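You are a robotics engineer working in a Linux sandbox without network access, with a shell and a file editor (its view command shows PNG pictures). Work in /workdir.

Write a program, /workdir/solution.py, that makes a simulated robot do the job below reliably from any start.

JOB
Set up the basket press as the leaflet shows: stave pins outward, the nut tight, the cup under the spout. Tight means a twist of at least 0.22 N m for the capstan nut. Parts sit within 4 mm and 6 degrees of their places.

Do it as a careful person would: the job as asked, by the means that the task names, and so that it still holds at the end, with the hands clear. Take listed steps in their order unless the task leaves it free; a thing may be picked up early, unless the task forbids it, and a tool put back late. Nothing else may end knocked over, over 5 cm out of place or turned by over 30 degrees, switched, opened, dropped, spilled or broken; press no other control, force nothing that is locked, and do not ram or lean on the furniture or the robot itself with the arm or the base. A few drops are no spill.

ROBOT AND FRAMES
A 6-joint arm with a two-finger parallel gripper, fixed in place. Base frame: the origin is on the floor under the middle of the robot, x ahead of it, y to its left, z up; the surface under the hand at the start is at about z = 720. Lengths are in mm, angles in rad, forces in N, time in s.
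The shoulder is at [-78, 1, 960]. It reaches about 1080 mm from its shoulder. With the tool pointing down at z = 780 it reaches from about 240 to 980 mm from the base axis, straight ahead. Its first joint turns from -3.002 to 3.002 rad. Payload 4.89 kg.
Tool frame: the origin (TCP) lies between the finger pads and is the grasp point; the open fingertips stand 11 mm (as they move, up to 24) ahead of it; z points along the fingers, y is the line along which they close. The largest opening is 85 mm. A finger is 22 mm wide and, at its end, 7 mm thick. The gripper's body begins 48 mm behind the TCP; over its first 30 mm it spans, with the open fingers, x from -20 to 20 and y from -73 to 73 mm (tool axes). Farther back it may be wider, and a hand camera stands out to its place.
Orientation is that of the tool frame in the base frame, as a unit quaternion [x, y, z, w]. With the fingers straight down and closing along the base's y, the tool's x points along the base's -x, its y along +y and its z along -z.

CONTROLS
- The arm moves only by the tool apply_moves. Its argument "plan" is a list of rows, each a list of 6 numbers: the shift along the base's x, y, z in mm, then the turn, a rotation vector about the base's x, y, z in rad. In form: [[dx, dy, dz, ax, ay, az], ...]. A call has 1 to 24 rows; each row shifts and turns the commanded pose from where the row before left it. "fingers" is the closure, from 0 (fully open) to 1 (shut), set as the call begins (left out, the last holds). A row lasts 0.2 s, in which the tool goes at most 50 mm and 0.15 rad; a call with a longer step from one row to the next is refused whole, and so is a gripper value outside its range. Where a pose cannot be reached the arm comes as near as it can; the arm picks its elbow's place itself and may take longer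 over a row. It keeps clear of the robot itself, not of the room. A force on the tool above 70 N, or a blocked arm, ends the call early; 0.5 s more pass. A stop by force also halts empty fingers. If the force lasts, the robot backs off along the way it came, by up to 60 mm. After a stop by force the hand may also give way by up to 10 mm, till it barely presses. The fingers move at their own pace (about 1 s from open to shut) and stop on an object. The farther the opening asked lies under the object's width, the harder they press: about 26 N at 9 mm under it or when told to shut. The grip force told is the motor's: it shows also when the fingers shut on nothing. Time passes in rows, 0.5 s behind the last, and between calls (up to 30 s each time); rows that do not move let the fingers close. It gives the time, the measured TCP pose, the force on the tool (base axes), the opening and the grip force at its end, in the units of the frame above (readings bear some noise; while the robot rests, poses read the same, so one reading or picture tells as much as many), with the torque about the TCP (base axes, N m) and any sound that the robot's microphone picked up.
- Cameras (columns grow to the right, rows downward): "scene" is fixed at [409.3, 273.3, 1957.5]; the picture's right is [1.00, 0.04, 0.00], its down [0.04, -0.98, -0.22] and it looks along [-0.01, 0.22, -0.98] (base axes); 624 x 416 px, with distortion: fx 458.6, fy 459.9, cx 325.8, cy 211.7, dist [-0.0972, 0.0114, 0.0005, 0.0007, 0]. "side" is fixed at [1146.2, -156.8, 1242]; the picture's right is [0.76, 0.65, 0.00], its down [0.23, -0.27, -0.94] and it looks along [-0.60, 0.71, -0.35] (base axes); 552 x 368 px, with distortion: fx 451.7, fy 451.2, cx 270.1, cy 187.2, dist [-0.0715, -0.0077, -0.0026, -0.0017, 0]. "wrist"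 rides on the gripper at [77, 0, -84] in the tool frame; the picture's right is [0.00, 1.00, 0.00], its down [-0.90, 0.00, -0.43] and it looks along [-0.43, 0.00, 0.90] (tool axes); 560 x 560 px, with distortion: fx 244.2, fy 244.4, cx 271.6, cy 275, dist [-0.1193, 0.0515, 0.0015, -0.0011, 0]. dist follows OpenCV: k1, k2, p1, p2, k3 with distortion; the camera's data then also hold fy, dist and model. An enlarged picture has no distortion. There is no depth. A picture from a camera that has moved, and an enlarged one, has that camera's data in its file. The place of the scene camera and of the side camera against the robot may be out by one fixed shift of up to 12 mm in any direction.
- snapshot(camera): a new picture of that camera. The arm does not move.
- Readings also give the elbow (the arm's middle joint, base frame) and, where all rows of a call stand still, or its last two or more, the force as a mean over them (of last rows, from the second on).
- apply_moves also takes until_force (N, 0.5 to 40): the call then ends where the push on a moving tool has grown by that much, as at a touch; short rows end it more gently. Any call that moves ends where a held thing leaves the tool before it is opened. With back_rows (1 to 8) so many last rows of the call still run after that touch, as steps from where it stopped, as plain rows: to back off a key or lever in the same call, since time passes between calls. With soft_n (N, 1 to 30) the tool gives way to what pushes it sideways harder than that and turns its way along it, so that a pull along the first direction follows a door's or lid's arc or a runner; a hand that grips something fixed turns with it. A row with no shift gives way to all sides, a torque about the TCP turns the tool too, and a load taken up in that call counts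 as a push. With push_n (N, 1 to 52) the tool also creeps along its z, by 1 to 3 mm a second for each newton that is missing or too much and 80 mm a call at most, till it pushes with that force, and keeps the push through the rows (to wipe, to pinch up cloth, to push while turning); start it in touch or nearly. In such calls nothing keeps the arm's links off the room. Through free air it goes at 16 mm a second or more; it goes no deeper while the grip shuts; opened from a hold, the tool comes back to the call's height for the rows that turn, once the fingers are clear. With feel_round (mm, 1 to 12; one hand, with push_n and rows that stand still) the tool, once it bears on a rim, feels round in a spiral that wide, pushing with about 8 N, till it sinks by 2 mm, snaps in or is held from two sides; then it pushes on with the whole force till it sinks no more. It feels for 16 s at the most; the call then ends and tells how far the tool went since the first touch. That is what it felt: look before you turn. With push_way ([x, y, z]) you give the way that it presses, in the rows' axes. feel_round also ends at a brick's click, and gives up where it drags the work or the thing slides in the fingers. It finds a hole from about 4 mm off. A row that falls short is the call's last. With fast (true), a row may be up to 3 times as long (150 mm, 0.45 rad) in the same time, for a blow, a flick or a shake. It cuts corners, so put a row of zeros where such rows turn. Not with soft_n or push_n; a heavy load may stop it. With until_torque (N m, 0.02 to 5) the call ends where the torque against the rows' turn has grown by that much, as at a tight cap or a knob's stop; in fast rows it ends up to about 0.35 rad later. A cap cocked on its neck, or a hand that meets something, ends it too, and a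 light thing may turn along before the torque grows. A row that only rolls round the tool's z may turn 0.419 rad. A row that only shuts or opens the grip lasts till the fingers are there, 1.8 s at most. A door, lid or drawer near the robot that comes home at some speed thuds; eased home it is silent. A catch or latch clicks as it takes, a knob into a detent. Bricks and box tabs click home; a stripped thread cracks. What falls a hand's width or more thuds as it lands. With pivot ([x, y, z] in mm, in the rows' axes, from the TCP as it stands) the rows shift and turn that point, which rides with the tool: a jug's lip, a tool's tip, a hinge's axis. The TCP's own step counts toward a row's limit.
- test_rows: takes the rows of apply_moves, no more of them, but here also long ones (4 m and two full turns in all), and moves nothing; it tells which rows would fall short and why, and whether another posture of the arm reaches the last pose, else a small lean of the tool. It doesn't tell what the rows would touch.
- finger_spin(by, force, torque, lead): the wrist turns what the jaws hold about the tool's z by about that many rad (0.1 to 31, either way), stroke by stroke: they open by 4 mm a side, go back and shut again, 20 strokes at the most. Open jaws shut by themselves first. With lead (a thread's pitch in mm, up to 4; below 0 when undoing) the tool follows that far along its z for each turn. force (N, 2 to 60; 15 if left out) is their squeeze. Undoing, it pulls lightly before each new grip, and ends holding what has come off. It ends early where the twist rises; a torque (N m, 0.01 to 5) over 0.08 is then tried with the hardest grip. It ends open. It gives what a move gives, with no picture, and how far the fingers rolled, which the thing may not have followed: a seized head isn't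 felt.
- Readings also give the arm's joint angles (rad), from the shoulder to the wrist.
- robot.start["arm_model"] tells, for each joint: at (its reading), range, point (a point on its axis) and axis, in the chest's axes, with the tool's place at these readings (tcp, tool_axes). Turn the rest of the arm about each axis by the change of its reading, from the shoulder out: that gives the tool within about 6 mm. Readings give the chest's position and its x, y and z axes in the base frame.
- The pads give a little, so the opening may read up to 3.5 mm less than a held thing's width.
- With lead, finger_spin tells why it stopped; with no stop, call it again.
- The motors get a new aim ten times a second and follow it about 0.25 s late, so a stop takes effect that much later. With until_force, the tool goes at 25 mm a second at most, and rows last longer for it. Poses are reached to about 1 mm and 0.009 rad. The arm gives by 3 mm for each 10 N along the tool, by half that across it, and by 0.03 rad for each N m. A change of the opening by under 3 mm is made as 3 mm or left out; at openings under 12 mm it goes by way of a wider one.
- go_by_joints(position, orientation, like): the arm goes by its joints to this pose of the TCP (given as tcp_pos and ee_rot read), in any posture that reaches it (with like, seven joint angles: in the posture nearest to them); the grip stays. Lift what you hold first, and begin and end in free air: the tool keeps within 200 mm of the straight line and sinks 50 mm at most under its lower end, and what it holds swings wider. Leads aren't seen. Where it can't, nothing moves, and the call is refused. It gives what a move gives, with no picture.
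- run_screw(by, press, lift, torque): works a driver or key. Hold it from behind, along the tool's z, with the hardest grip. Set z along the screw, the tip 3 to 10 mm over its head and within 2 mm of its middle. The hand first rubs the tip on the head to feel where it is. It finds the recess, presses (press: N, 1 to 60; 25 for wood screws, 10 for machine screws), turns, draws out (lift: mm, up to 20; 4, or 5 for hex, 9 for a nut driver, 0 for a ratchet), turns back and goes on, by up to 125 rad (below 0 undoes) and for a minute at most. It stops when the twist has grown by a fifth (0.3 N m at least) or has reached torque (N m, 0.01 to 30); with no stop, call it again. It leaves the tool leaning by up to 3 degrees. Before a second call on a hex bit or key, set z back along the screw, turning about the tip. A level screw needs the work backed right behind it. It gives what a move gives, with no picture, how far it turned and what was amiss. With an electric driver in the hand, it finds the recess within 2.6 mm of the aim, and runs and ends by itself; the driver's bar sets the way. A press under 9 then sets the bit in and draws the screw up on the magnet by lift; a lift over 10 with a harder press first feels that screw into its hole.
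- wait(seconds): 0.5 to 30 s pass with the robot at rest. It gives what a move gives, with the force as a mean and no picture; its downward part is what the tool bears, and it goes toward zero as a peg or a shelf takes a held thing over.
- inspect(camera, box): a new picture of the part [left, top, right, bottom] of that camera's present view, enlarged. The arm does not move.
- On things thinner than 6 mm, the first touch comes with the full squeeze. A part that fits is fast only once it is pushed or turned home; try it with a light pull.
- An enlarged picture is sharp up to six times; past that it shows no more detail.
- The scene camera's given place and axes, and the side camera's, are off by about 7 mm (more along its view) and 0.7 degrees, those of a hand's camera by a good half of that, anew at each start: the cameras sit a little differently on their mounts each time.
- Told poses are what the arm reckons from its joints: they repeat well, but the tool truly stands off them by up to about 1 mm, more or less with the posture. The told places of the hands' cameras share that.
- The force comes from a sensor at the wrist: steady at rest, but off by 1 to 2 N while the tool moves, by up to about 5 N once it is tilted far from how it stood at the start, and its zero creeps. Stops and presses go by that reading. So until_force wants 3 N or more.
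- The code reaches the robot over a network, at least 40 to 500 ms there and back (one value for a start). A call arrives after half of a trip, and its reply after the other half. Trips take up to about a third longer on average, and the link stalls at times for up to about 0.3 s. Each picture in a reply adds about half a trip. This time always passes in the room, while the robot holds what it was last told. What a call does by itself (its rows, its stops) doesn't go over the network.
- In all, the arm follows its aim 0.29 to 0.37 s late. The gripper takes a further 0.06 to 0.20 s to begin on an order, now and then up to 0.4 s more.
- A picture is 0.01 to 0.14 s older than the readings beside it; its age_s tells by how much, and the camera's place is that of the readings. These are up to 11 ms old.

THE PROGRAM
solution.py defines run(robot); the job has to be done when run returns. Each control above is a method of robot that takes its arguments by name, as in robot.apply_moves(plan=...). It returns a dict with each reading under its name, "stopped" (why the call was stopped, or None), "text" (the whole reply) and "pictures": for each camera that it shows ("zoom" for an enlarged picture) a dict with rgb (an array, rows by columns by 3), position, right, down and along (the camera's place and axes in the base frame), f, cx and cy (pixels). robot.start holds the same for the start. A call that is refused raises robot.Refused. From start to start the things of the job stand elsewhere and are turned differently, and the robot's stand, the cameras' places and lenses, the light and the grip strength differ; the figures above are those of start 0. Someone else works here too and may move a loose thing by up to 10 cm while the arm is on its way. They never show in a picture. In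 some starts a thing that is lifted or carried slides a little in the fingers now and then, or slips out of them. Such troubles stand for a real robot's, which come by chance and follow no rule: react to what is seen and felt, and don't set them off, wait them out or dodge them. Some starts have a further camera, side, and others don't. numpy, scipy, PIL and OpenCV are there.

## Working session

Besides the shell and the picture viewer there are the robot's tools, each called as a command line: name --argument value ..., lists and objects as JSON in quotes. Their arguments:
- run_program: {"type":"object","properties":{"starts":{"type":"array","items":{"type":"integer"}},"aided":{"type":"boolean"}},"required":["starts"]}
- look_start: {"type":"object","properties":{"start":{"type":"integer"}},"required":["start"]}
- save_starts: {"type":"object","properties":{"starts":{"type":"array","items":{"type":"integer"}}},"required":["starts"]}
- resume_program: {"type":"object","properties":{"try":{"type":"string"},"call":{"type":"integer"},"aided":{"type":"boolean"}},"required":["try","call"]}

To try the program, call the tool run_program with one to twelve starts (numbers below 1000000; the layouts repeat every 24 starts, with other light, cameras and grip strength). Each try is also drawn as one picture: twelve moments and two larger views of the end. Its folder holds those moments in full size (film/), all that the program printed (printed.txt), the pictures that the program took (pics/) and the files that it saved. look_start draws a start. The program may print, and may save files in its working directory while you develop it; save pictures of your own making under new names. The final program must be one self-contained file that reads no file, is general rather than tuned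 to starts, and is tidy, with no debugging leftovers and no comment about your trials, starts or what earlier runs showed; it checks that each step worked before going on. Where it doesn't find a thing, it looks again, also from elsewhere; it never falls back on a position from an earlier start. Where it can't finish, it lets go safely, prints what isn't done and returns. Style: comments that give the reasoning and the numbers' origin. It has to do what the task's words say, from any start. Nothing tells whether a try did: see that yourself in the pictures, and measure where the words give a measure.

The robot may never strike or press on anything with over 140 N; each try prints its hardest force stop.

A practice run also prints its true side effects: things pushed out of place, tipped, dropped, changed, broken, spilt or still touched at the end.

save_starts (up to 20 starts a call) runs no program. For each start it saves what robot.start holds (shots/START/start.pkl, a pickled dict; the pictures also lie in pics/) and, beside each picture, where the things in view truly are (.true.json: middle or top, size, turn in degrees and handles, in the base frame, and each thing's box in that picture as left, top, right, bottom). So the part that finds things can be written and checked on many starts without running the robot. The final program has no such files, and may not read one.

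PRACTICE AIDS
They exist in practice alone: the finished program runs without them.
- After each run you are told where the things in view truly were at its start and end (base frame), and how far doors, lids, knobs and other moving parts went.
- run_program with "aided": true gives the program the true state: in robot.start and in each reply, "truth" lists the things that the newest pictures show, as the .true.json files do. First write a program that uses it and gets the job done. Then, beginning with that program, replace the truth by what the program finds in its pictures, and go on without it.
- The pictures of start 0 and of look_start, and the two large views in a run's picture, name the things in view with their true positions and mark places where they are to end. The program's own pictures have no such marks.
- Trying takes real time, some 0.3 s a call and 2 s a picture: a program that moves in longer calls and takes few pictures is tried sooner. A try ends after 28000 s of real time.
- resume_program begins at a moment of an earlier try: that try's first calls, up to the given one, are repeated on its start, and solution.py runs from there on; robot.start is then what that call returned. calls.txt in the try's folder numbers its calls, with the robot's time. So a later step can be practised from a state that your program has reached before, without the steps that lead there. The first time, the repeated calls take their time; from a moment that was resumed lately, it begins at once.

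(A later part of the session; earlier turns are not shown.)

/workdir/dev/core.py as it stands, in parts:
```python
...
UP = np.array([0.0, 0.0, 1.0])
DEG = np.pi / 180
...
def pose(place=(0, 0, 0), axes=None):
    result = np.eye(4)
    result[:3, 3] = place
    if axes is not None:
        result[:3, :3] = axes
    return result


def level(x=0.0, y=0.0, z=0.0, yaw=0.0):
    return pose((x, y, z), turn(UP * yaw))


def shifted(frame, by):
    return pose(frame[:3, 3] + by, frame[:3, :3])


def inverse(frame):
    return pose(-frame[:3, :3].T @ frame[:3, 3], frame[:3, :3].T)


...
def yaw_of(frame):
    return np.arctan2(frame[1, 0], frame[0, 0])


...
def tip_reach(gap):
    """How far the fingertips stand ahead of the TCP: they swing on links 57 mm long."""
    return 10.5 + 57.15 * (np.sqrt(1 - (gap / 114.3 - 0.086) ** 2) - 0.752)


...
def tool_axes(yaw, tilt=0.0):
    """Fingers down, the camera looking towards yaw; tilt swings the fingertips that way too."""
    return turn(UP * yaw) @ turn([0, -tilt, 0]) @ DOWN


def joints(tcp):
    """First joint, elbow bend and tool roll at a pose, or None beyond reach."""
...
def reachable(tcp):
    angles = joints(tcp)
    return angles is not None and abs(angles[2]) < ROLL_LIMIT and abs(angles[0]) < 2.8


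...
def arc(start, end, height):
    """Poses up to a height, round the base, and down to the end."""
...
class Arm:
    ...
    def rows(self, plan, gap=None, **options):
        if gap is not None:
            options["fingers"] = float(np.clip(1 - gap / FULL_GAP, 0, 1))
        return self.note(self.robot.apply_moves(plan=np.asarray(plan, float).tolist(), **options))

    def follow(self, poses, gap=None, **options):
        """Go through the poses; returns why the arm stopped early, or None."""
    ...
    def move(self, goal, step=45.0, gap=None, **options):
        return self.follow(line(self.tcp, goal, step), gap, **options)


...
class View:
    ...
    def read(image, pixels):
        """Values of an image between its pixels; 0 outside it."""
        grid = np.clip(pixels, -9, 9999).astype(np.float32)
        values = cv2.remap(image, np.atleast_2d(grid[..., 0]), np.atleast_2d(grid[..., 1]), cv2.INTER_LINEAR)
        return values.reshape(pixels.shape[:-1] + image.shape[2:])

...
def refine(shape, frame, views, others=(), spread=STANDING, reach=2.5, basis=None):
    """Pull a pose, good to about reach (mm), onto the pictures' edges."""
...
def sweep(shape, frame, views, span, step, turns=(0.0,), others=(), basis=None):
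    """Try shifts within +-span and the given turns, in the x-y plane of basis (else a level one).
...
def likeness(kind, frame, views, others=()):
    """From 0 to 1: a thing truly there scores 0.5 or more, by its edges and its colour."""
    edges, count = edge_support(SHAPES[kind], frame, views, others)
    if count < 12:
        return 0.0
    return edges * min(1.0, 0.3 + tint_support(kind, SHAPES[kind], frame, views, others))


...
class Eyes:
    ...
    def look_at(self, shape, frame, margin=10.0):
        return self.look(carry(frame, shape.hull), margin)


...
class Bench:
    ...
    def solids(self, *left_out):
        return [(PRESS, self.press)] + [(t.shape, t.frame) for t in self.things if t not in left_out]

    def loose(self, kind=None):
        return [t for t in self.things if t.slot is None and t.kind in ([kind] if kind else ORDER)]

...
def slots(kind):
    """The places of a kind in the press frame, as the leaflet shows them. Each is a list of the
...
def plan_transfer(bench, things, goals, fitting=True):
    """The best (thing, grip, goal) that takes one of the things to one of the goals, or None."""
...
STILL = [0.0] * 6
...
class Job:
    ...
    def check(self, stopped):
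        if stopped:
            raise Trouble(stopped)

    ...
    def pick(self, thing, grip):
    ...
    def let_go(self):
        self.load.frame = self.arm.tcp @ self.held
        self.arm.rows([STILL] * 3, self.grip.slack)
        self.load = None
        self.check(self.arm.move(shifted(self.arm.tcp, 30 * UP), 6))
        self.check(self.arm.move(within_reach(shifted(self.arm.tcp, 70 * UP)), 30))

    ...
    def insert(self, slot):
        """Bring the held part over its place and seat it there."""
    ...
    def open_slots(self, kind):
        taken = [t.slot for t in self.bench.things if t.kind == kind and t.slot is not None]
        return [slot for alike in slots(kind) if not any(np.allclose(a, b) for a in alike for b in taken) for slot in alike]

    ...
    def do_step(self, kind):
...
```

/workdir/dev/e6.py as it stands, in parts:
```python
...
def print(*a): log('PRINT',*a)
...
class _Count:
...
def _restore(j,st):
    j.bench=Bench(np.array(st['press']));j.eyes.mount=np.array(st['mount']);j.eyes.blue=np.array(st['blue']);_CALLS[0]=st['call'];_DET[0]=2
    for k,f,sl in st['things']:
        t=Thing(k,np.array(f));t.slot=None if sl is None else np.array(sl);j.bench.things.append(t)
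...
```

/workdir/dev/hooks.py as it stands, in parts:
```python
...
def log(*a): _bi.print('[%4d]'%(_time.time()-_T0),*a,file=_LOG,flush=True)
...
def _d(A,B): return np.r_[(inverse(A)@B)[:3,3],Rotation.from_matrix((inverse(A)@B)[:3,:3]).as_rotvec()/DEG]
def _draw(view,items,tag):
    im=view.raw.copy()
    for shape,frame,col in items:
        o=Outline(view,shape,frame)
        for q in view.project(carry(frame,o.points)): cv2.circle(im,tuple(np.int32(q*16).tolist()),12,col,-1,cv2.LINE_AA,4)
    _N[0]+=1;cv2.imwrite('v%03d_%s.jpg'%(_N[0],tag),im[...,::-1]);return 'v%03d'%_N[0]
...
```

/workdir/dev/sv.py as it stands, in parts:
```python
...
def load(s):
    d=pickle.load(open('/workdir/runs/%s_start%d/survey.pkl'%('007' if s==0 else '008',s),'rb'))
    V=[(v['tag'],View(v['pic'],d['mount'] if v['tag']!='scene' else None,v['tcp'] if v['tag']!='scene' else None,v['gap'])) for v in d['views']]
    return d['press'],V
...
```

```bash
cd /workdir/runs; ls; ls 011_start0 | head -20; grep -v "rows t=.* 3 [0-9.]* {}\|   press\|fit .*score 0.[6-9]\|load ok" 011_start0/log.txt | cut -c1-200 | tail -90
```

```text
002_start1
003_start0
005_start0
006_start0
007_start0
007_start17
007_start5
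007_start7
008_start1
008_start10
008_start16
008_start17
008_start2
008_start3
008_start4
008_start5
008_start6
008_start7
008_start8
008_start9
009_start0
010_start0
011_start0
011_start2
011_start4
011_start5
calls.txt
film
film.png
found.pkl
log.txt
pics
printed.txt
solution.py
state_bag.pkl
state_block.pkl
state_disc.pkl
state_hoop.pkl
state_nut.pkl
state_plate.pkl
state_stave.pkl
v001_bag.jpg
v002_held.jpg
v003_bag.jpg
v004_bag.jpg
v005_bag.jpg
[ 997]    lower 0.1 F [-1.  -1.  -0.9]
[1001] STEP block call 669
[1002] PICK block [  83.57 -203.71   15.1 ] tilt 8 pad [28.  0. 18.] w 25.8 41.8 call 669
[1007]      rows t=1004 24 41.8 {} -> [ 541.1  419.1 1021.2] F [ 0.8  0.5 -0.7] T [-0.08  0.11  0.02] gap 42.0 0.0 
[1018]   INSERT [ 22.  -0. 168.] -90 call 679
[1024]    load SLIP [-0.68 -0.51  0.35 -0.24 -0.06  0.16] now 0.59 before 0.29 seen-held [-1.17  0.79 -0.43 -0.17 -0.04  0.05] v069
[1032]      rows t=1028 6 None {'until_force': 4} -> [452.5 579.8 919.8] F [ 0.1 -0.6  0.6] T [ 0.06  0.   -0.01] gap 26.0 26.0 stopped in row 6: touch
[1032]    lower 0.4 F [ 0.1 -0.6  0.6]
[1038] PICK block [ 104.86 -145.12   15.1 ] tilt 15 pad [22.  0. 18.] w 25.8 41.8 call 691
[1041]      rows t=1039 18 41.8 {} -> [562.4 467.6 860.7] F [0.9 0.  0. ] T [0.01 0.08 0.03] gap 42.0 0.0 
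[1054]   INSERT [-22.  -0. 168.] -90 call 700
[1059]    load SLIP [-1.35 -0.46  0.04 -0.16  0.21  0.06] now 0.66 before 0.37 seen-held [-1.5   0.65 -0.06  0.   -0.05  0.14] v072
[1068]      rows t=1061 6 None {'until_force': 4} -> [409.6 583.9 919.3] F [-0.7 -0.3  0.5] T [-0.02 -0.09 -0.04] gap 26.0 25.8 stopped in row 6: touch
[1068]    lower -0.4 F [-0.7 -0.3  0.5]
[1071] STEP disc call 712
[1072] PICK disc [-310.74  -95.44   10.  ] tilt 0 pad [ 0.  0. 19.] w 31 47 call 712
[1075]      rows t=1070 13 47 {} -> [119.8 515.6 862.9] F [-0.5 -0.3 -0.3] T [ 0.06 -0.08  0.01] gap 46.8 0.1 
[1084]   INSERT [  0.  -0. 198.] -60 call 721
[1089]    load SLIP [-0.77 -0.13 -0.03 -0.17  0.24 -0.  ] now 0.62 before 0.30 seen-held [ 0.36  0.2   0.14  0.55 -0.01  0.04] v075
[1099]      rows t=1093 23 None {'until_force': 4} -> [431.4 610.6 951.2] F [-0.3 -0.4 -1.9] T [ 0.06 -0.03  0.01] gap 30.8 25.9 stopped in row 23: touch
[1099]    lower 0.7 F [-0.3 -0.4 -1.9]
[1103] STEP nut call 733
[1103] PICK nut [-460.57   18.72   13.5 ] tilt 0 pad [ 0.  0. 21.] w 32 48 call 733
[1105]      rows t=1102 16 48 {} -> [-30.3 629.2 864.2] F [-0.1 -0.8  0.4] T [ 0.13 -0.04  0.  ] gap 48.5 0.1 
[1114]   INSERT [  0.  -0. 218.] 30 call 742
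[1127]      rows t=1123 13 None {'until_force': 4} -> [430.6 610.1 981.4] F [-0.2 -0.5 -2.7] T [ 0.08 -0.05  0.  ] gap 32.0 25.9 stopped in row 7: touch
[1127]    lower 9.2 F [-0.2 -0.5 -2.7]
[1127] PRINT Trying again: no nut routine yet.
[1129]   SETDOWN [-520. -100.    0.] call 752
[1131]      rows t=1126 19 None {} -> [ 367.1  623.9 1029.6] F [ 0.6 -0.7 -1. ] T [ 0.13  0.09 -0.01] gap 0.0 20.8 stopped in row 3: the held thing left the tool; the commanded pose is now the measure
[1131] PRINT Trying again: stopped in row 3: the held thing left the tool; the commanded pose is now the measured one.
[1131] SEARCH nut [430.75 610.15 960.5 ]
[1141]    cand nut [ 55.44 -13.61  13.5 ] score 0.00
[1141]    cand nut [ 29.44 -45.61  13.5 ] score 0.00
[1141]    cand nut [ 84.82 -10.7   13.5 ] score 0.09
[1141]    cand nut [ 58.44 -43.61  13.5 ] score 0.00
[1194]    cand nut [17.  28.  13.5] score 0.00
[1194]    cand nut [137.32 -16.7   13.5 ] score 0.00
[1194]    cand nut [43.  -8.  13.5] score 0.00
[1194]    cand nut [138.21 -41.79  13.5 ] score 0.03
[1194] PRINT Trying again: no nut is to be seen.
[1198] SEARCH nut None
[1243]    cand nut [143.95   2.2   13.5 ] score 0.02
[1243]    cand nut [17.  28.  13.5] score 0.00
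[1243]    cand nut [137.   -14.96  13.5 ] score -0.00
[1244]    cand nut [137.18 -45.74  13.5 ] score 0.03
[1244] PRINT Trying again: no nut is to be seen.
[1246] SEARCH nut None
[1299]    cand nut [17.  28.  13.5] score 0.00
[1300]    cand nut [43.  -8.  13.5] score 0.00
[1300]    cand nut [143.9    2.05  13.5 ] score 0.02
[1300]    cand nut [137.81 -16.16  13.5 ] score -0.00
[1300] PRINT Trying again: no nut is to be seen.
[1302] SEARCH nut None
[1351]    cand nut [19.  28.  13.5] score 0.00
[1352]    cand nut [144.34   1.18  13.5 ] score 0.02
[1352]    cand nut [136.38 -15.11  13.5 ] score -0.00
[1352]    cand nut [43.  -8.  13.5] score 0.00
[1352] PRINT Trying again: no nut is to be seen.
[1354] SEARCH nut None
[1403]    cand nut [19.  28.  13.5] score 0.00
[1403]    cand nut [145.84   2.72  13.5 ] score 0.01
[1403]    cand nut [138.53 -16.75  13.5 ] score 0.00
[1403]    cand nut [134.01 -45.54  13.5 ] score 0.04
[1403] PRINT Trying again: no nut is to be seen.
[1406] SEARCH nut None
[1455]    cand nut [17.  28.  13.5] score 0.00
[1455]    cand nut [145.94   2.56  13.5 ] score 0.01
[1455]    cand nut [138.76 -15.67  13.5 ] score 0.00
[1455]    cand nut [136.72 -45.37  13.5 ] score 0.03
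[1455] PRINT Trying again: no nut is to be seen.
[1457] SEARCH nut None
[1507]    cand nut [17.  28.  13.5] score 0.00
[1507]    cand nut [145.88   3.07  13.5 ] score 0.01
[1507]    cand nut [  5.  -28.   13.5] score 0.00
[1507]    cand nut [138.19 -15.15  13.5 ] score -0.00
[1507] PRINT Trying again: no nut is to be seen.
[1510] SEARCH nut None
[1557]    cand nut [143.71   0.96  13.5 ] score 0.01
[1557]    cand nut [44.66  9.47 13.5 ] score 0.00
[1557]    cand nut [17.  28.  13.5] score 0.00
[1558]    cand nut [136.95 -14.    13.5 ] score -0.00
[1558] PRINT Trying again: no nut is to be seen.
[1560] SEARCH nut None
[1606]    cand nut [143.81   1.95  13.5 ] score 0.02
[1606]    cand nut [19.  28.  13.5] score 0.00
[1606]    cand nut [136.77 -45.35  13.5 ] score 0.03
[1606]    cand nut [ 37.  -12.   13.5] score 0.00
[1606] PRINT Trying again: no nut is to be seen.
[1606] GAVE UP the nut step failed again and again
```

```bash
cd /workdir/runs; grep -v "rows t=.* 3 [0-9.]* {}\|touch$\|   press\|fit .*score 0.[6-9]\|load ok" 011_start5/log.txt | cut -c1-220 | head -120
```

```text
[  16] press 0.7153419137269604 [628.95 232.09 720.  ] -0.7858709047574897
[ 111] found {} 23
[ 111] STEP bag call 52
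[ 111] PICK bag [-343.78 -139.69   23.4 ] tilt 15 pad [-20.   33.1  32. ] w 47.6 63.6 call 52
[ 126]      rows t=115 24 63.6 {} -> [ 305.6  364.1 1023.6] F [ 0.5  0.7 -0.2] T [-0.05  0.08 -0.02] gap 64.3 0.0 
[ 140]   INSERT [ 0.  0. 90.] 180 call 62
[ 146]    load SLIP [ 1.74  0.18 -0.15 -0.61 -1.79  0.27] now 0.60 before 0.39 seen-held [ 2.46  1.11 -0.14 -0.31 -2.22  0.39] v002
[ 156]    lower 0.1 F [-0.4  0.1 -0.7]
[ 162] PICK bag [-173.03 -108.96   23.4 ] tilt 15 pad [-21.55  33.1   37.8 ] w 47.6 63.6 call 74
[ 166]      rows t=161 24 63.6 {} -> [ 513.5  268.6 1020.8] F [-0.1  0.1  0.6] T [ 0.   -0.04  0.01] gap 63.2 0.1 
[ 179]   INSERT [ 0.  0. 90.] 0 call 84
[ 194]    lower -0.0 F [0.9 0.4 0.2]
[ 198] STEP stave call 96
[ 199] PICK stave [ -94.83 -147.55   49.  ] tilt 22 pad [ 0.  0. 85.] w 10 26 call 96
[ 203]      rows t=208 24 26 {} -> [ 482.8  200.6 1022.4] F [0.1 0.1 0. ] T [0.02 0.04 0.01] gap 26.4 0.1 
[ 216]   INSERT [ 63.82 -20.74  72.  ] -108 call 106
[ 240]    lower 3.9 F [-0.1  0.3  1.9]
[ 248]    lower 4.0 F [-0.8  0.4  2.1]
[ 256]    lower 3.7 F [-0.9 -0.5  1.8]
[ 265]    lower 4.1 F [-0.6  0.9  1.6]
[ 273]    lower 3.9 F [-0.5  0.5  1.8]
[ 279]    lower 21.7 F [-0.7  0.2  1.5]
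[ 284]    lower 21.9 F [-0.7  0.1  1.8]
[ 292]    lower 3.9 F [-0.4  0.   1.5]
[ 300]    lower 3.8 F [-1.8  0.   1.6]
[ 308]    lower 4.1 F [0.7 0.1 1.6]
[ 314]    lower 21.2 F [-0.8 -0.5  0.5]
[ 319]    lower 21.8 F [ 0.1 -0.3  1.9]
[ 324]    lower 21.8 F [-1.1  0.2  2.5]
[ 325] PRINT Trying again: the stave doesn't go down into its place.
[ 328]    load SLIP [-0.07  0.6  -3.43  0.45  0.61  0.29] now 0.75 before 0.60 seen-held [-0.08  0.07  0.21 -0.44  0.02 -0.49] v009
[ 328]   SETDOWN [290. -40.   0.] call 166
[ 338]    load SLIP [ 1.33 -0.81 -3.3  -0.3   1.58  0.18] now 0.88 before 0.45 seen-held [-0.08  0.07  0.21 -0.44  0.02 -0.49] v010
[ 348]    lower -2.5 F [0.6 1.  0.3]
[ 353] PICK stave [-326.39  204.66   49.  ] tilt 22 pad [ 0.  0. 85.] w 10 26 call 176
[ 357]      rows t=363 24 26 {} -> [547.1 603.8 928.6] F [ 0.  -0.2  0.2] T [ 0.07 -0.01  0.01] gap 26.0 0.0 
[ 369]   INSERT [ 63.82 -20.74  72.  ] -108 call 185
[ 396]    lower 7.3 F [0.1 0.3 1.9]
[ 403]    lower 7.0 F [0.7 0.4 1.8]
[ 411]    lower 7.2 F [-1.4 -0.8  1.5]
[ 420]    lower 7.1 F [0.1 0.4 1.9]
[ 427]    lower 6.9 F [-0.5  0.5  2.2]
[ 435]    lower 7.2 F [0.5 1.2 2.1]
[ 442]    lower 7.4 F [-1.1 -0.1  2.2]
[ 450]    lower 7.0 F [-0.1  0.6  2. ]
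[ 458]    lower 7.1 F [-1.  -0.3  1.9]
[ 466]    lower 6.6 F [0.3 0.9 2.6]
[ 473]    lower 7.0 F [-1.9 -0.4  2.2]
[ 481]    lower 7.0 F [0.6 1.3 1.2]
[ 489]    lower 7.4 F [-1.9 -0.4  1.5]
[ 490] PRINT Trying again: the stave doesn't go down into its place.
[ 494]   SETDOWN [-550.  155.    0.] call 245
[ 504]    load SLIP [ 6.82 -0.4  10.06  0.15 -3.98  0.39] now 0.74 before 0.26 seen-held [-0.06  0.09  0.63 -0.44  0.01 -0.52] v015
[ 511] PRINT Trying again: stopped in row 3: the force on the tool changed by as much as was asked; the commanded pose now lies on the row's line, as far along as the tool got.
[ 515]   SETDOWN [-550.  155.    0.] call 252
[ 525] PRINT Trying again: stopped in row 3: the force on the tool changed by as much as was asked; the commanded pose now lies on the row's line, as far along as the tool got.
[ 530]    load SLIP [  0.56   0.22 -11.59   0.02  -2.31  -0.06] now 0.72 before 0.60 seen-held [-0.06  0.09  0.63 -0.44  0.01 -0.52] v018
[ 530]   SETDOWN [-550.  155.    0.] call 258
[ 534]    load SLIP [-4.05 -0.58 -7.49 -0.16  5.11  0.29] now 0.84 before 0.54 seen-held [-0.06  0.09  0.63 -0.44  0.01 -0.52] v019
[ 543]    lower -2.2 F [0.7 1.6 1.1]
[ 549] PICK stave [-564.69 -129.01   49.  ] tilt 22 pad [ 0.  0. 85.] w 10 26 call 267
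[ 551]      rows t=549 17 26 {} -> [139.  535.  928.7] F [-0.2 -0.2  0.6] T [ 0.03  0.01 -0.02] gap 26.0 0.1 
[ 563]   INSERT [ 63.82 -20.74  72.  ] -108 call 276
[ 574]    load SLIP [ 0.71  0.49 -0.66  0.25 -0.09  0.11] now 0.81 before 0.67 seen-held [ 0.25  0.08  0.47 -0.43 -0.04 -0.37] v022
[ 588]    lower -0.2 F [-0.2  0.   1.8]
[ 594] PICK stave [-61.76 141.35  49.  ] tilt 22 pad [ 0.  0. 85.] w 10 26 call 289
[ 598]      rows t=599 24 26 {} -> [ 686.5  280.8 1021.9] F [-0.4 -0.6  1.2] T [ 0.11 -0.12 -0.02] gap 26.0 0.0 
[ 614]   INSERT [-63.82 -20.74  72.  ] 108 call 299
[ 627]    load SLIP [-2.41  0.57 -3.53  0.21 -2.69  0.16] now 0.77 before 0.40 seen-held [ 0.01 -0.34  0.99  0.28  0.24 -0.24] v025
[ 640]    lower 14.7 F [-0.7  0.8  1.3]
[ 645]    lower 14.5 F [0.1 1.2 2.3]
[ 651]    lower 14.5 F [-0.3  0.9  1. ]
[ 657]    lower 14.7 F [-0.4  0.9  1.7]
[ 663]    lower 14.4 F [-0.3  0.7  1.1]
[ 668]    lower 14.5 F [-0.2  1.   1.4]
[ 674]    lower 12.5 F [-0.9  0.7  0.9]
[ 680]    lower 14.5 F [-0.8  0.6  1.7]
[ 686]    lower 14.5 F [0.3 0.7 1.5]
[ 692]    lower 14.5 F [0.3 0.9 2.2]
[ 697]    lower 14.5 F [0.1 0.8 1.3]
[ 704]    lower 14.6 F [-0.5  0.6  1.7]
[ 710]    lower 12.5 F [-0.2  1.3  0.5]
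[ 711] PRINT Trying again: the stave doesn't go down into its place.
[ 715]    load SLIP [ 2.25  0.5   2.46 -0.02 -1.73 -0.09] now 0.81 before 0.48 seen-held [ 0.01 -0.34  0.99  0.28  0.24 -0.24] v026
[ 715]   SETDOWN [-550. -175.    0.] call 359
[ 718]      rows t=721 24 None {} -> [ 511.4  344.5 1095.3] F [0.1 0.4 0.8] T [-0.03 -0.05  0.02] gap 0.0 24.8 heard: thud | stopped in row 10: the held thing left the tool; the commanded pose is now the measured one
[ 718] PRINT Trying again: stopped in row 10: the held thing left the tool; the commanded pose is now the measured one.
[ 720] PICK stave [-180.66   30.95   49.  ] tilt 22 pad [ 0.  0. 85.] w 10 26 call 361
[ 723]      rows t=729 22 26 {} -> [521.9 376.  928.4] F [-0.3  0.  -0.1] T [ 0.05 -0.02 -0.03] gap 26.0 0.1 
[ 735]   INSERT [-63.82 -20.74  72.  ] 108 call 370
[ 745]    load SLIP [-2.05  0.43 -1.29 -0.01 -0.61  0.19] now 0.85 before 0.45 seen-held [-0.04 -0.24  0.56  0.14  0.08  0.06] v028
[ 757]    lower 16.6 F [-0.8  0.9  1.6]
[ 762]    lower 16.9 F [-0.6  0.8  1.3]
[ 769]    lower -1.2 F [-0.2  0.4  1.1]
[ 775] PICK stave [-463.75 -141.7    49.  ] tilt 22 pad [ 0.  0. 85.] w 10 26 call 391
[ 779]      rows t=790 24 26 {} -> [ 360.7  424.4 1021.4] F [0.2 0.5 0.8] T [-0.06 -0.02  0.03] gap 26.0 0.1 
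[ 793]   INSERT [63.82 20.74 72.  ] -72 call 401
[ 806]    load SLIP [ 2.05  0.13 -5.11  0.18  0.65  0.47] now 0.66 before 0.53 seen-held [ 0.65  0.05  0.36 -0.46 -0.12 -0.61] v031
[ 818]    lower -1.0 F [-0.2  1.5  2.2]
[ 824] PICK stave [287.98 -42.1   49.  ] tilt 23 pad [ 0.  0. 85.] w 10 26 call 414
[ 827]      rows t=845 20 26 {} -> [797.2  -1.5 928.8] F [ 1.   1.6 -0.2] T [-0.21  0.09 -0.08] gap 26.0 0.0 
[ 840]   INSERT [-39.44 -54.29  72.  ] 144 call 423
[ 847]    load SLIP [-0.56  0.16  0.28 -0.29 -0.17 -0.12] now 0.75 before 0.48 seen-held [ 0.35  0.35  0.21  0.15  0.16 -0.08] v034
[ 859]    lower 0.2 F [0.4 1.  0.9]
[ 864] PICK stave [-484.94   47.21   49.  ] tilt 22 pad [ 0.  0. 85.] w 10 26 call 435
[ 866]      rows t=889 15 26 {} -> [315.6 605.5 928.3] F [ 1.2  1.1 -0.9] T [-0.09  0.12 -0.02] gap 26.0 0.1 
[ 878]   INSERT [ 0.  67.1 72. ] 0 call 444
[ 897]    lower 18.1 F [-0.3 -0.5  1.5]
[ 902]    lower 17.8 F [-0.3  0.1  1. ]
[ 908]    lower 17.8 F [-0.4 -0.8  0.7]
[ 913]    lower 17.8 F [ 0.  -0.3  1. ]
[ 919]    lower 18.2 F [0.1 0.2 1.6]
[ 924]    lower 18.0 F [ 0.  -0.1  1.5]
[ 930]    lower 17.8 F [-0.1 -0.6  1.6]
[ 935]    lower 18.1 F [ 0.1 -0.2  1.1]
[ 941]    lower 18.1 F [-0.5 -0.3  1.5]
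[ 947]    lower 17.9 F [ 0.  -0.7  1.2]
[ 952]    lower 18.2 F [-0.2 -0.3  1.8]
[ 957]    lower 18.1 F [ 0.1 -0.6  1.3]
[ 965]    lower -0.2 F [0.5 0.2 1.6]
```

```bash
cd /workdir/runs; for s in 2 4 5; do echo "== $s"; grep "PICK\|thud\|left the\|load SLIP\|GAVE\|STEP\|SETDOWN" 011_start$s/log.txt | grep -v "PRINT Trying again: stopped in row" | sed 's/; the commanded.*//; s/seen-held.*v\([0-9]*\)/v\1/; s/pad .*call/call/; s/ T \[[^]]*\]//' | cut -c1-150 | head -75; done
```

```text
== 2
[ 107] STEP bag call 52
[ 108] PICK bag [-515.17 -120.91   23.4 ] tilt 15 call 52
[ 146]    load SLIP [ 9.17 -0.34 -3.77 -0.28 -8.79 -0.58] now 0.49 before 0.27 v002
[ 159] PICK bag [ 10.18 -33.3  113.4 ] tilt 15 call 76
[ 185] PICK bag [-249.5  -145.08   23.4 ] tilt 22 call 97
[ 206]    load SLIP [ 2.23 -0.27 -1.06  0.6  -0.79 -0.84] now 0.53 before 0.21 v008
[ 221] PICK bag [ -2.41  34.93 113.4 ] tilt 15 call 120
[ 235]    load SLIP [ 0.12  0.33 -1.05  0.55  0.76 -0.07] now 0.41 before 0.25 v011
[ 248] STEP stave call 141
[ 249] PICK stave [-233.07 -215.27   49.  ] tilt 22 call 141
[ 272]    load SLIP [ 7.35 -0.35 -3.15 -0.07  1.69 -0.46] now 0.51 before 0.24 v014
[ 340]   SETDOWN [-550. -130.    0.] call 211
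[ 346]    load SLIP [-9.2   0.14  1.87  0.01  7.53 -0.1 ] now 0.54 before 0.42 v016
[ 359] PICK stave [-550.07 -128.33   49.  ] tilt 22 call 220
[ 377]    load SLIP [ 0.7  -0.55 -3.37 -0.47 -0.94 -0.32] now 0.53 before 0.38 v019
[ 395] PICK stave [-488.36  132.25   49.  ] tilt 22 call 241
[ 432] PICK stave [-136.06   30.57   49.  ] tilt 23 call 262
[ 457]    load SLIP [-1.2  -0.78  0.04 -0.31  1.04 -0.11] now 0.54 before 0.30 v025
[ 473] PICK stave [-133.29 -191.     49.  ] tilt 23 call 285
[ 490]    load SLIP [ 0.89  0.58 -7.5   0.05 -3.58  0.05] now 0.52 before 0.20 v028
[ 508] PICK stave [-299.03  -69.79   49.  ] tilt 23 call 306
[ 551] PICK stave [-156.75  170.83   49.  ] tilt 23 call 336
[ 573]    load SLIP [-3.57  0.74  6.08  0.1  -3.63  0.56] now 0.47 before 0.11 v034
[ 575]    load SLIP [ 8.26  0.57  2.51  0.43 -4.97 -0.57] now 0.67 before 0.44 v035
[ 575]   SETDOWN [-280. -160.    0.] call 350
[ 582]    load SLIP [-3.47 -1.72 -7.38 -0.72  6.39  0.15] now 0.51 before 0.03 v036
[ 594] PICK stave [-280.17 -162.34   49.  ] tilt 23 call 359
[ 614]    load SLIP [-1.25  0.4   2.76 -0.07 -4.43  0.17] now 0.60 before 0.18 v039
[ 616]   SETDOWN [-280. -160.    0.] call 372
[ 625]    load SLIP [ 0.83 -0.67 -3.68 -0.21  5.29  0.29] now 0.58 before 0.21 v041
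[ 639] PICK stave [-279.65 -159.73   49.  ] tilt 22 call 381
[ 678] PICK stave [-428.07 -138.49   49.  ] tilt 23 call 406
[ 697]    load SLIP [-1.5   0.3  -4.25 -0.01 -0.11 -0.15] now 0.62 before 0.47 v047
[ 721] PICK stave [  9.14 142.9   49.  ] tilt 15 call 435
[ 737]    load SLIP [-2.41 -0.7  -1.97 -0.35  3.22  0.15] now 0.66 before 0.52 v050
[ 762] PICK stave [-47.21 125.85  49.  ] tilt 22 call 464
[ 788]    load SLIP [ 1.9  -0.6  -4.52 -0.34  3.36 -0.21] now 0.67 before 0.39 v053
[ 790]   SETDOWN [-280. -160.    0.] call 479
[ 794]      rows t=799 24 None {} -> [ 572.5  222.6 1100.5] F [ 0.8 -0.8  1. ] gap 0.0 29.9 heard: thud | stopped in row 18: the held thing left the t
[ 796] PICK stave [-501.96  182.35   49.  ] tilt 15 call 481
[ 808] PICK stave [-502.11  182.17   49.  ] tilt 15 call 489
[ 820]   SETDOWN [-535. -130.    0.] call 498
[ 827]    load SLIP [ 0.62  5.76  6.72 -1.77 -0.58  0.21] now 0.41 before 0.13 v057
[1568] PICK block [-153.17  -95.78   15.1 ] tilt 0 call 1041
[1597]   SETDOWN [-550. -130.    0.] call 1050
[1603]    load SLIP [-0.09 -0.48  0.15 -0.08  0.18  0.1 ] now 0.84 before 0.45 v060
[2514] GAVE UP the stave step failed again and again
== 4
[ 103] STEP bag call 53
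[ 106] PICK bag [-274.26 -172.99   23.4 ] tilt 15 call 53
[ 138]    load SLIP [ 0.46 -0.44  0.15 -0.22 -0.17 -0.01] now 0.60 before 0.42 v002
[ 152] PICK bag [ -10.59 -157.13   23.4 ] tilt -15 call 75
[ 170]    load SLIP [ 1.62 -0.15 -4.64 -0.04 -2.53 -0.33] now 0.57 before 0.28 v005
[ 182] STEP stave call 96
[ 183] PICK stave [-74.69 167.    49.  ] tilt 22 call 96
[ 194]      rows t=176 4 None {} -> [201.7 822.8 929. ] F [ 0.3  0.9 -1.3] gap 0.0 25.7 heard: thud | stopped in row 4: the held thing left the tool
[ 194] PRINT Trying again: the stave has left the fingers.
[ 196] PICK stave [-317.38  -98.26   49.  ] tilt 22 call 106
[ 208]      rows t=193 4 None {} -> [-35.6 556.9 929.2] F [ 0.6  1.3 -0.7] gap 0.0 26.4 heard: thud | stopped in row 4: the held thing left the tool
[ 208] PRINT Trying again: the stave has left the fingers.
[ 210] PICK stave [-384.6  -115.19   49.  ] tilt 22 call 116
[ 229]    load SLIP [ 0.61  0.08 -0.93 -0.16 -1.35  0.54] now 0.61 before 0.47 v010
[ 245] PICK stave [-438.85 -159.69   49.  ] tilt 22 call 137
[ 263]    load SLIP [ 0.9  -0.64 -2.8  -0.34  1.89  0.22] now 0.69 before 0.45 v013
[ 303] PICK stave [ -64.83 -178.12   49.  ] tilt 22 call 178
[ 318]      rows t=307 24 None {} -> [ 244.5  548.5 1094.8] F [-0.1  0.2  0.1] gap 0.0 25.7 heard: thud | stopped in row 11: the held thing left the t
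[ 319] PICK stave [-211.34  148.92   49.  ] tilt 22 call 189
[ 353] PICK stave [-280.72  203.61   49.  ] tilt 22 call 210
[ 387] PICK stave [-369.91  199.6    49.  ] tilt 22 call 231
[ 404]    load SLIP [ 1.53 -0.6  -6.78 -0.26 -1.03  0.23] now 0.74 before 0.60 v023
[ 423] PICK stave [-130.84    4.11   49.  ] tilt 22 call 252
[ 462] PICK stave [-417.81   97.9    49.  ] tilt 22 call 274
[ 482]    load SLIP [-0.52  0.64 -1.75  0.31 -1.26  0.22] now 0.57 before 0.39 v029
[ 550] PICK stave [-74.24 168.18  49.  ] tilt 22 call 346
[1972] GAVE UP the stave step failed again and again
== 5
[ 111] STEP bag call 52
[ 111] PICK bag [-343.78 -139.69   23.4 ] tilt 15 call 52
[ 146]    load SLIP [ 1.74  0.18 -0.15 -0.61 -1.79  0.27] now 0.60 before 0.39 v002
[ 162] PICK bag [-173.03 -108.96   23.4 ] tilt 15 call 74
[ 198] STEP stave call 96
[ 199] PICK stave [ -94.83 -147.55   49.  ] tilt 22 call 96
[ 328]    load SLIP [-0.07  0.6  -3.43  0.45  0.61  0.29] now 0.75 before 0.60 v009
[ 328]   SETDOWN [290. -40.   0.] call 166
[ 338]    load SLIP [ 1.33 -0.81 -3.3  -0.3   1.58  0.18] now 0.88 before 0.45 v010
[ 353] PICK stave [-326.39  204.66   49.  ] tilt 22 call 176
[ 494]   SETDOWN [-550.  155.    0.] call 245
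[ 504]    load SLIP [ 6.82 -0.4  10.06  0.15 -3.98  0.39] now 0.74 before 0.26 v015
[ 515]   SETDOWN [-550.  155.    0.] call 252
[ 530]    load SLIP [  0.56   0.22 -11.59   0.02  -2.31  -0.06] now 0.72 before 0.60 v018
[ 530]   SETDOWN [-550.  155.    0.] call 258
[ 534]    load SLIP [-4.05 -0.58 -7.49 -0.16  5.11  0.29] now 0.84 before 0.54 v019
[ 549] PICK stave [-564.69 -129.01   49.  ] tilt 22 call 267
[ 574]    load SLIP [ 0.71  0.49 -0.66  0.25 -0.09  0.11] now 0.81 before 0.67 v022
[ 594] PICK stave [-61.76 141.35  49.  ] tilt 22 call 289
[ 627]    load SLIP [-2.41  0.57 -3.53  0.21 -2.69  0.16] now 0.77 before 0.40 v025
[ 715]    load SLIP [ 2.25  0.5   2.46 -0.02 -1.73 -0.09] now 0.81 before 0.48 v026
[ 715]   SETDOWN [-550. -175.    0.] call 359
[ 718]      rows t=721 24 None {} -> [ 511.4  344.5 1095.3] F [0.1 0.4 0.8] gap 0.0 24.8 heard: thud | stopped in row 10: the held thing left the tool
[ 720] PICK stave [-180.66   30.95   49.  ] tilt 22 call 361
[ 745]    load SLIP [-2.05  0.43 -1.29 -0.01 -0.61  0.19] now 0.85 before 0.45 v028
[ 775] PICK stave [-463.75 -141.7    49.  ] tilt 22 call 391
[ 806]    load SLIP [ 2.05  0.13 -5.11  0.18  0.65  0.47] now 0.66 before 0.53 v031
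[ 824] PICK stave [287.98 -42.1   49.  ] tilt 23 call 414
[ 847]    load SLIP [-0.56  0.16  0.28 -0.29 -0.17 -0.12] now 0.75 before 0.48 v034
[ 864] PICK stave [-484.94   47.21   49.  ] tilt 22 call 435
[ 971] PICK stave [-550.69  154.09   49.  ] tilt 22 call 504
[ 998]    load SLIP [-7.47  0.14 14.45 -0.24  4.08  0.25] now 0.71 before 0.54 v040
[1000]   SETDOWN [-550.   50.    0.] call 518
[1010]    load SLIP [  8.11  -0.8  -17.09  -0.18  -3.31  -0.42] now 0.86 before 0.22 v042
[1026] PICK stave [-550.11   49.86   49.  ] tilt 22 call 528
[1051]    load SLIP [-7.44 -0.02 13.84 -0.53  6.63  0.48] now 0.65 before 0.53 v045
[1053]    load SLIP [ -0.77   0.01 -10.24   0.01   1.3   -0.07] now 0.82 before 0.64 v046
[1053]   SETDOWN [-550.   50.    0.] call 542
[1063]    load SLIP [13.19 -0.33  6.52 -0.13 -0.84 -0.01] now 0.41 before 0.19 v047
[1074]    load SLIP [ -4.16  -0.41 -11.07   0.14  -5.59  -0.82] now 0.87 before 0.38 v048
[1075]   SETDOWN [-550.   50.    0.] call 549
[1093] PICK stave [-551.33   49.87   49.  ] tilt 22 call 558
[1116]    load SLIP [-2.6   0.74 -1.18  0.31  0.83  0.48] now 0.83 before 0.59 v052
[1210] PICK stave [-422.96  139.78   49.  ] tilt 23 call 628
[1233]    load SLIP [ 1.16 -0.82  3.72 -0.35  2.68 -0.4 ] now 0.67 before 0.29 v055
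[1336]    load SLIP [ 0.16  0.05 -3.83  0.14 -4.04  0.32] now 0.79 before 0.67 v056
[1337]   SETDOWN [-550.   50.    0.] call 697
[1344]    load SLIP [-0.76 -0.37 -0.35  0.01 -0.13 -0.17] now 0.87 before 0.73 v057
[1359] PICK stave [-438.2    84.81   49.  ] tilt 22 call 706
[1383]    load SLIP [ 4.63 -0.2  -1.53  0.2  -0.28  0.2 ] now 0.80 before 0.44 v060
[1473]   SETDOWN [-475.  140.    0.] call 775
[1496] PICK stave [-479.71  135.06   49.  ] tilt 23 call 784
[1517]    load SLIP [ 4.43 -0.82 -1.36 -0.21 -0.    0.09] now 0.77 before 0.34 v065
[1605]    load SLIP [-7.35  0.32  4.97 -0.03 -4.05 -0.24] now 0.70 before 0.36 v066
[1605]   SETDOWN [-475.  140.    0.] call 852
[1609]      rows t=1611 18 None {} -> [ 542.6  501.1 1091. ] F [ 1.7  1.1 -0.9] gap 0.0 24.6 heard: thud | stopped in row 9: the held thing left the t
[1610] PICK stave [-550.39   50.74   49.  ] tilt 22 call 854
[1652] PICK stave [-254.34 -104.23   49.  ] tilt 23 call 876
[1675]    load SLIP [-8.33  1.17 -2.61  0.64 -0.33 -0.32] now 0.73 before 0.20 v071
[1678]   SETDOWN [-490.   80.    0.] call 889
[1690]    load SLIP [ 7.48 -1.3   3.26 -0.67 -0.3  -0.36] now 0.88 before 0.18 v073
[1705] PICK stave [-489.91   79.28   49.  ] tilt 23 call 899
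[1729]    load SLIP [ 3.28 -0.68  0.48 -0.22 -0.91  0.02] now 0.72 before 0.45 v076
[2766] GAVE UP the stave step failed again and again
```

```bash
cd /workdir/runs; sed -n '728,756p' 011_start0/calls.txt | cut -c1-200; head -5 011_start0/calls.txt | cut -c1-200; python3 -c "
import json
print(json.dumps(json.load(open('/workdir/shots/0/pics/000_scene.true.json')))[:900])" 2>/dev/null || ls /workdir/shots/0 /workdir/shots/0/pics
```

```text
728 1088.2 s apply_moves
729 1093.3 s apply_moves
730 1094.9 s apply_moves
731 1096.6 s apply_moves
732 1097.8 s apply_moves
733 1097.9 s inspect
734 1102.0 s apply_moves
735 1102.1 s inspect
736 1103.0 s apply_moves
737 1107.4 s apply_moves
738 1108.4 s apply_moves
739 1110.2 s apply_moves
740 1110.3 s inspect
741 1111.6 s apply_moves
742 1113.0 s apply_moves
743 1117.2 s apply_moves
744 1117.3 s inspect
745 1118.3 s apply_moves
746 1119.4 s apply_moves
747 1119.5 s inspect
748 1120.4 s apply_moves
749 1121.2 s apply_moves
750 1123.2 s apply_moves
751 1124.1 s apply_moves
752 1124.1 s inspect
753 1125.5 s apply_moves
754 1126.4 s apply_moves
755 1128.2 s apply_moves
756 1128.3 s inspect
1 0.1 s snapshot
2 5.7 s apply_moves
3 6.8 s apply_moves
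4 6.8 s inspect
5 11.3 s apply_moves
{"time_s": 0.0, "things": [{"name": "press stave", "centre": [252.0, 820.0, 769.0], "size": [34.0, 17.0, 98.0], "yaw": 85.0, "tilt": 0, "foot_top_z": [720.0, 818.0], "box": [273, 94, 282, 120]}, {"name": "press stave", "centre": [357.0, 455.0, 769.0], "size": [34.0, 17.0, 98.0], "yaw": 23.0, "tilt": 0, "foot_top_z": [720.0, 818.0], "box": [301, 233, 315, 246]}, {"name": "press stave", "centre": [286.0, 585.0, 769.0], "size": [34.0, 17.0, 98.0], "yaw": -53.0, "tilt": 0, "foot_top_z": [720.0, 818.0], "box": [276, 179, 288, 200]}, {"name": "press stave", "centre": [115.0, 783.0, 769.0], "size": [34.0, 17.0, 98.0], "yaw": 106.0, "tilt": 0, "foot_top_z": [720.0, 818.0], "box": [222, 104, 234, 130]}, {"name": "press stave", "centre": [430.0, 769.0, 769.0], "size": [34.0, 17.0, 98.0], "yaw": 69.0, "tilt": 0, "foot_top_z": [720.0, 818.0], "box": [337, 115, 346, 140]}, {"name": "press stave", "ce
```

```bash
cd /workdir; cat mont.py; cd runs/011_start5; ls | head -100 | tr '\n' ' '; python3 /workdir/mont.py 2>&1 | tail -1
```

```text
import sys
from PIL import Image
def mont(files,out,cols=2,scale=1.0):
    ims=[Image.open(f).convert('RGB') for f in files]
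    ims=[i.resize((int(i.width*scale),int(i.height*scale)),Image.LANCZOS) for i in ims] if scale!=1 else ims
    w=max(i.width for i in ims);h=max(i.height for i in ims)
    rows=(len(ims)+cols-1)//cols
    W=Image.new('RGB',(w*cols,h*rows))
    for k,m in enumerate(ims): W.paste(m,((k%cols)*w,(k//cols)*h))
    W.save(out)
if __name__=='__main__':
    mont(sys.argv[4:],sys.argv[1],int(sys.argv[2]),float(sys.argv[3]))
calls.txt film film.png found.pkl log.txt pics printed.txt solution.py state_bag.pkl state_stave.pkl v001_bag.jpg v002_held.jpg v003_bag.jpg v004_bag.jpg v005_held.jpg v006_bag.jpg v007_stave.jpg v008_held.jpg v009_held.jpg v010_held.jpg v011_stave.jpg v012_stave.jpg v013_held.jpg v014_held.jpg v015_held.jpg v016_held.jpg v017_held.jpg v018_held.jpg v019_held.jpg v020_stave.jpg v021_stave.jpg v022_held.jpg v023_stave.jpg v024_stave.jpg v025_held.jpg v026_held.jpg v027_stave.jpg v028_held.jpg v029_stave.jpg v030_stave.jpg v031_held.jpg v032_stave.jpg v033_stave.jpg v034_held.jpg v035_stave.jpg v036_stave.jpg v037_held.jpg v038_stave.jpg v039_stave.jpg v040_held.jpg v041_held.jpg v042_held.jpg v043_stave.jpg v044_stave.jpg v045_held.jpg v046_held.jpg v047_held.jpg v048_held.jpg v049_held.jpg v050_stave.jpg v051_stave.jpg v052_held.jpg v053_stave.jpg v054_stave.jpg v055_held.jpg v056_held.jpg v057_held.jpg v058_stave.jpg v059_stave.jpg v060_held.jpg v061_held.jpg v062_held.jpg v063_stave.jpg v064_stave.jpg v065_held.jpg v066_held.jpg v067_stave.jpg v068_held.jpg v069_stave.jpg v070_stave.jpg v071_held.jpg v072_held.jpg v073_held.jpg v074_stave.jpg v075_stave.jpg v076_held.jpg v077_stave.jpg IndexError: list index out of range
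```

```bash
cd /workdir/runs/011_start5; python3 /workdir/mont.py /tmp/m.png 3 0.9 v008_held.jpg v009_held.jpg v015_held.jpg v025_held.jpg v040_held.jpg v071_held.jpg
```

```text
(no output)
```

View /tmp/m.png

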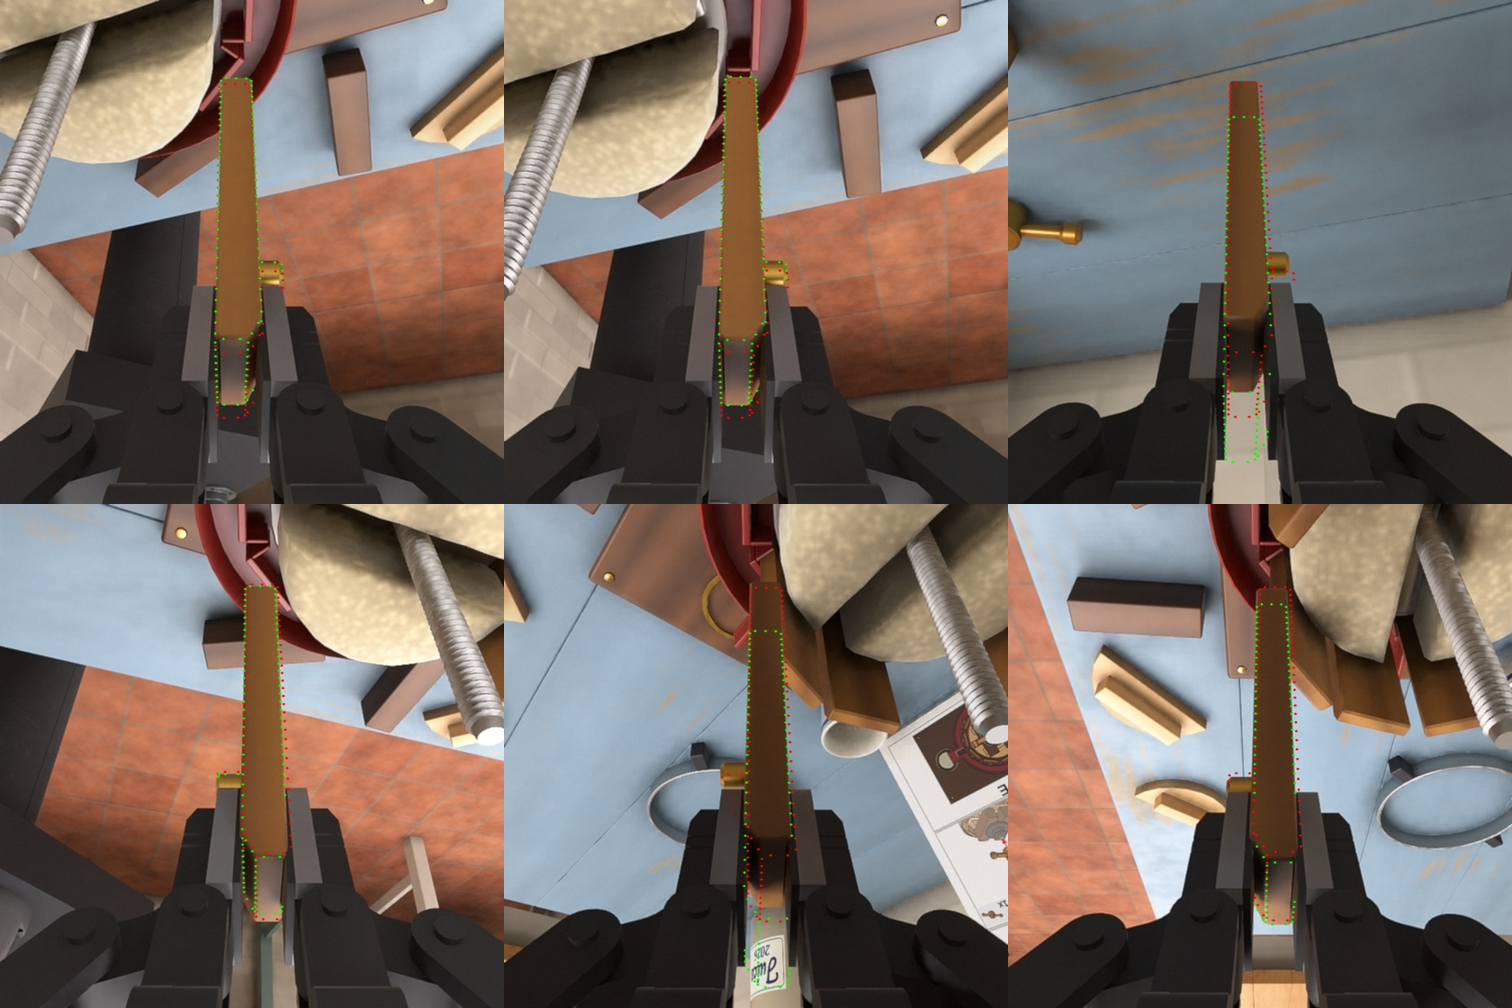

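```bash
cd /workdir/dev; cat > build.py <<'EOF'
import sys,glob,pickle
import numpy as np
src=''.join(open(f).read() for f in sorted(glob.glob('/workdir/dev/src/*.py')))
open('/workdir/dev/core.py','w').write(src)
def plain(v):
    if isinstance(v,np.ndarray): return v.tolist()
    if isinstance(v,dict): return {k:plain(x) for k,x in v.items()}
    if isinstance(v,(list,tuple)): return [plain(x) for x in v]
    if isinstance(v,np.generic): return v.item()
    return v
for f in sys.argv[1:]:
    if f.endswith('.pkl'):
        st=plain(pickle.load(open(f,'rb')));print('call',st['call']);src+='\n\n_STATE=%r\n'%st
    elif '=' in f: src+='\n'+f+'\n'
    else: src+='\n\n'+open('/workdir/dev/'+f).read()
open('/workdir/solution.py','w').write(src.rstrip('\n')+'\n')
EOF
cat > e7.py <<'EOF'
def run(robot):
    j=Job(_Count(robot));_restore(j,_STATE);a=j.arm;b=j.bench
    try:
        things=b.loose('nut');plan=plan_transfer(b,things,[b.press@s for s in j.open_slots('nut')])
        nut=plan[0];j.pick(*plan[:2]);j.insert(inverse(b.press)@plan[2])
        log('nut at',_d(b.press,nut.frame))
        j.let_go()
        tight=False
        for k in range(9):
            v=j.eyes.look_at(nut.shape,nut.frame,25)
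            f=sweep(nut.shape,nut.frame,[v],0,1,np.arange(-90,90,3)*DEG,b.solids(nut))
            f=refine(nut.shape,f,[v],b.solids(nut),(0.5,0.5,5,1e-6,1e-6,0.3))
            log('seen',_d(b.press,f),likeness('nut',f,[v],b.solids(nut)),_draw(v,[(nut.shape,f,(0,255,0))],'nut'));nut.frame=f
            if tight: break
            c=[pose(f[:3,3]*(0,0,1)+b.press[:3,3]*(1,1,0)+UP*(11+tip_reach(32)),tool_axes(yaw_of(f)+h)) for h in (0,np.pi)]
            log('rolls',[joints(t)[2] for t in c],joints(c[0]@level(yaw=0.1))[2])
            g=min((t for t in c if reachable(t)),key=lambda t:joints(t)[2])
            j.check(a.follow(arc(a.tcp,shifted(g,30*UP),0),46));j.check(a.move(shifted(g,5*UP),until_force=5));j.check(a.move(g,until_force=5))
            a.rows([STILL]*3,0)
            left=2.85-joints(a.tcp)[2]
            while left>0.05:
                st=min(left,0.6);left-=st
                r=a.rows([[0,0,-3.0*st/12/2/np.pi,0,0,-st/12]]*12+[STILL]*2,until_torque=0.15)
                nut.frame=nut.frame@level(z=-3*st/2/np.pi,yaw=-st)
                if r['stopped'] or abs(a.torque[2])>0.15:
                    for i in range(30):
                        r=a.rows([[0,0,0,0,0,-0.01]]*2+[STILL]*2,until_torque=1);log('  roll',joints(a.tcp)[2],a.torque)
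                        if abs(a.torque[2])>0.4: tight=True;break
                    if tight: break
            a.rows([STILL]*3,46);a.move(shifted(a.tcp,40*UP),10)
        nut.slot=slots('nut')[0][0]
        j.do_step('cup')
    except Trouble as e: log('GAVE UP',e)
    except Exception: log(_tb.format_exc())
EOF
python3 build.py hooks.py e6.py ../runs/011_start0/state_nut.pkl e7.py
```

```text
call 733
```

resume_program --try "011_start0" --call 733

```text
start 0: the program crashed; ended at 1098 s after 0 calls; force stops 0; side effects: none; picture: runs/012_start0/film.png
truly, at the start (base frame, mm): press stave middle [252.0, 820.0, 769.0], turned 85.0 degrees; press stave middle [357.0, 455.0, 769.0], turned 23.0 degrees; press stave middle [286.0, 585.0, 769.0], turned -53.0 degrees; press stave middle [115.0, 783.0, 769.0], turned 106.0 degrees; press stave middle [430.0, 769.0, 769.0], turned 69.0 degrees; press stave middle [48.0, 440.0, 769.0], turned 17.0 degrees; press stave middle [289.0, 652.0, 769.0], turned 57.0 degrees; press stave middle [302.0, 748.0, 769.0], turned 33.0 degrees; press stave middle [222.0, 639.0, 769.0], turned -25.0 degrees; press stave middle [142.0, 640.0, 769.0], turned 53.0 degrees; steel hoop middle [831.0, 629.0, 729.0], turned 85.0 degrees; pulp bag middle [-39.0, 493.0, 745.0], turned 61.0 degrees; half plate middle [675.0, 417.0, 734.0], turned -126.0 degrees; pressing block middle [514.0, 406.0, 735.0], turned 93.0 degrees; pulp bag middle [236.0, 480.0, 745.0], turned 154.0 degrees; half plate middle [808.0, 442.0, 734.0], turned -12.0 degrees
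truly, at the end (base frame, mm): press stave middle [389.0, 553.0, 841.0], turned 144.0 degrees; press stave middle [388.0, 667.0, 841.0], turned 36.0 degrees; press stave middle [497.0, 588.0, 841.0], turned -108.0 degrees; press stave middle [472.0, 553.0, 841.0], turned -144.0 degrees; press stave middle [431.0, 680.0, 841.0], turned 0.0 degrees; press stave middle [364.0, 588.0, 841.0], turned 108.0 degrees; press stave middle [363.0, 632.0, 841.0], turned 72.0 degrees; press stave middle [497.0, 631.0, 841.0], turned -71.0 degrees; press stave middle [431.0, 540.0, 841.0], turned 180.0 degrees; press stave middle [471.0, 667.0, 841.0], turned -36.0 degrees; steel hoop middle [431.0, 611.0, 873.0], turned 0.0 degrees; pulp bag middle [430.0, 577.0, 835.0], turned 180.0 degrees; half plate middle [429.0, 578.0, 874.0], turned -180.0 degrees; pressing block middle [453.0, 610.0, 903.0], turned 1.0 degrees; pulp bag middle [429.0, 643.0, 835.0], turned 1.0 degrees; half plate middle [429.0, 644.0, 874.0], turned 0.0 degrees
Traceback (most recent call last):
  File "solution.py", line 1495, in run
    j=Job(_Count(robot));_restore(j,_STATE);a=j.arm;b=j.bench
  File "solution.py", line 1427, in g
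    r=f(*a,**k)
  File "solution.py", line 1107, in __init__
    self.eyes = Eyes(self.arm)
                ~~~~^^^^^^^^^^
  File "solution.py", line 835, in __init__
    self.lens = arm.robot.start["pictures"]["wrist"]
                ~~~~~~~~~~~~~~~~~~~~~~~~~~~^^^^^^^^^
KeyError: 'wrist'
```

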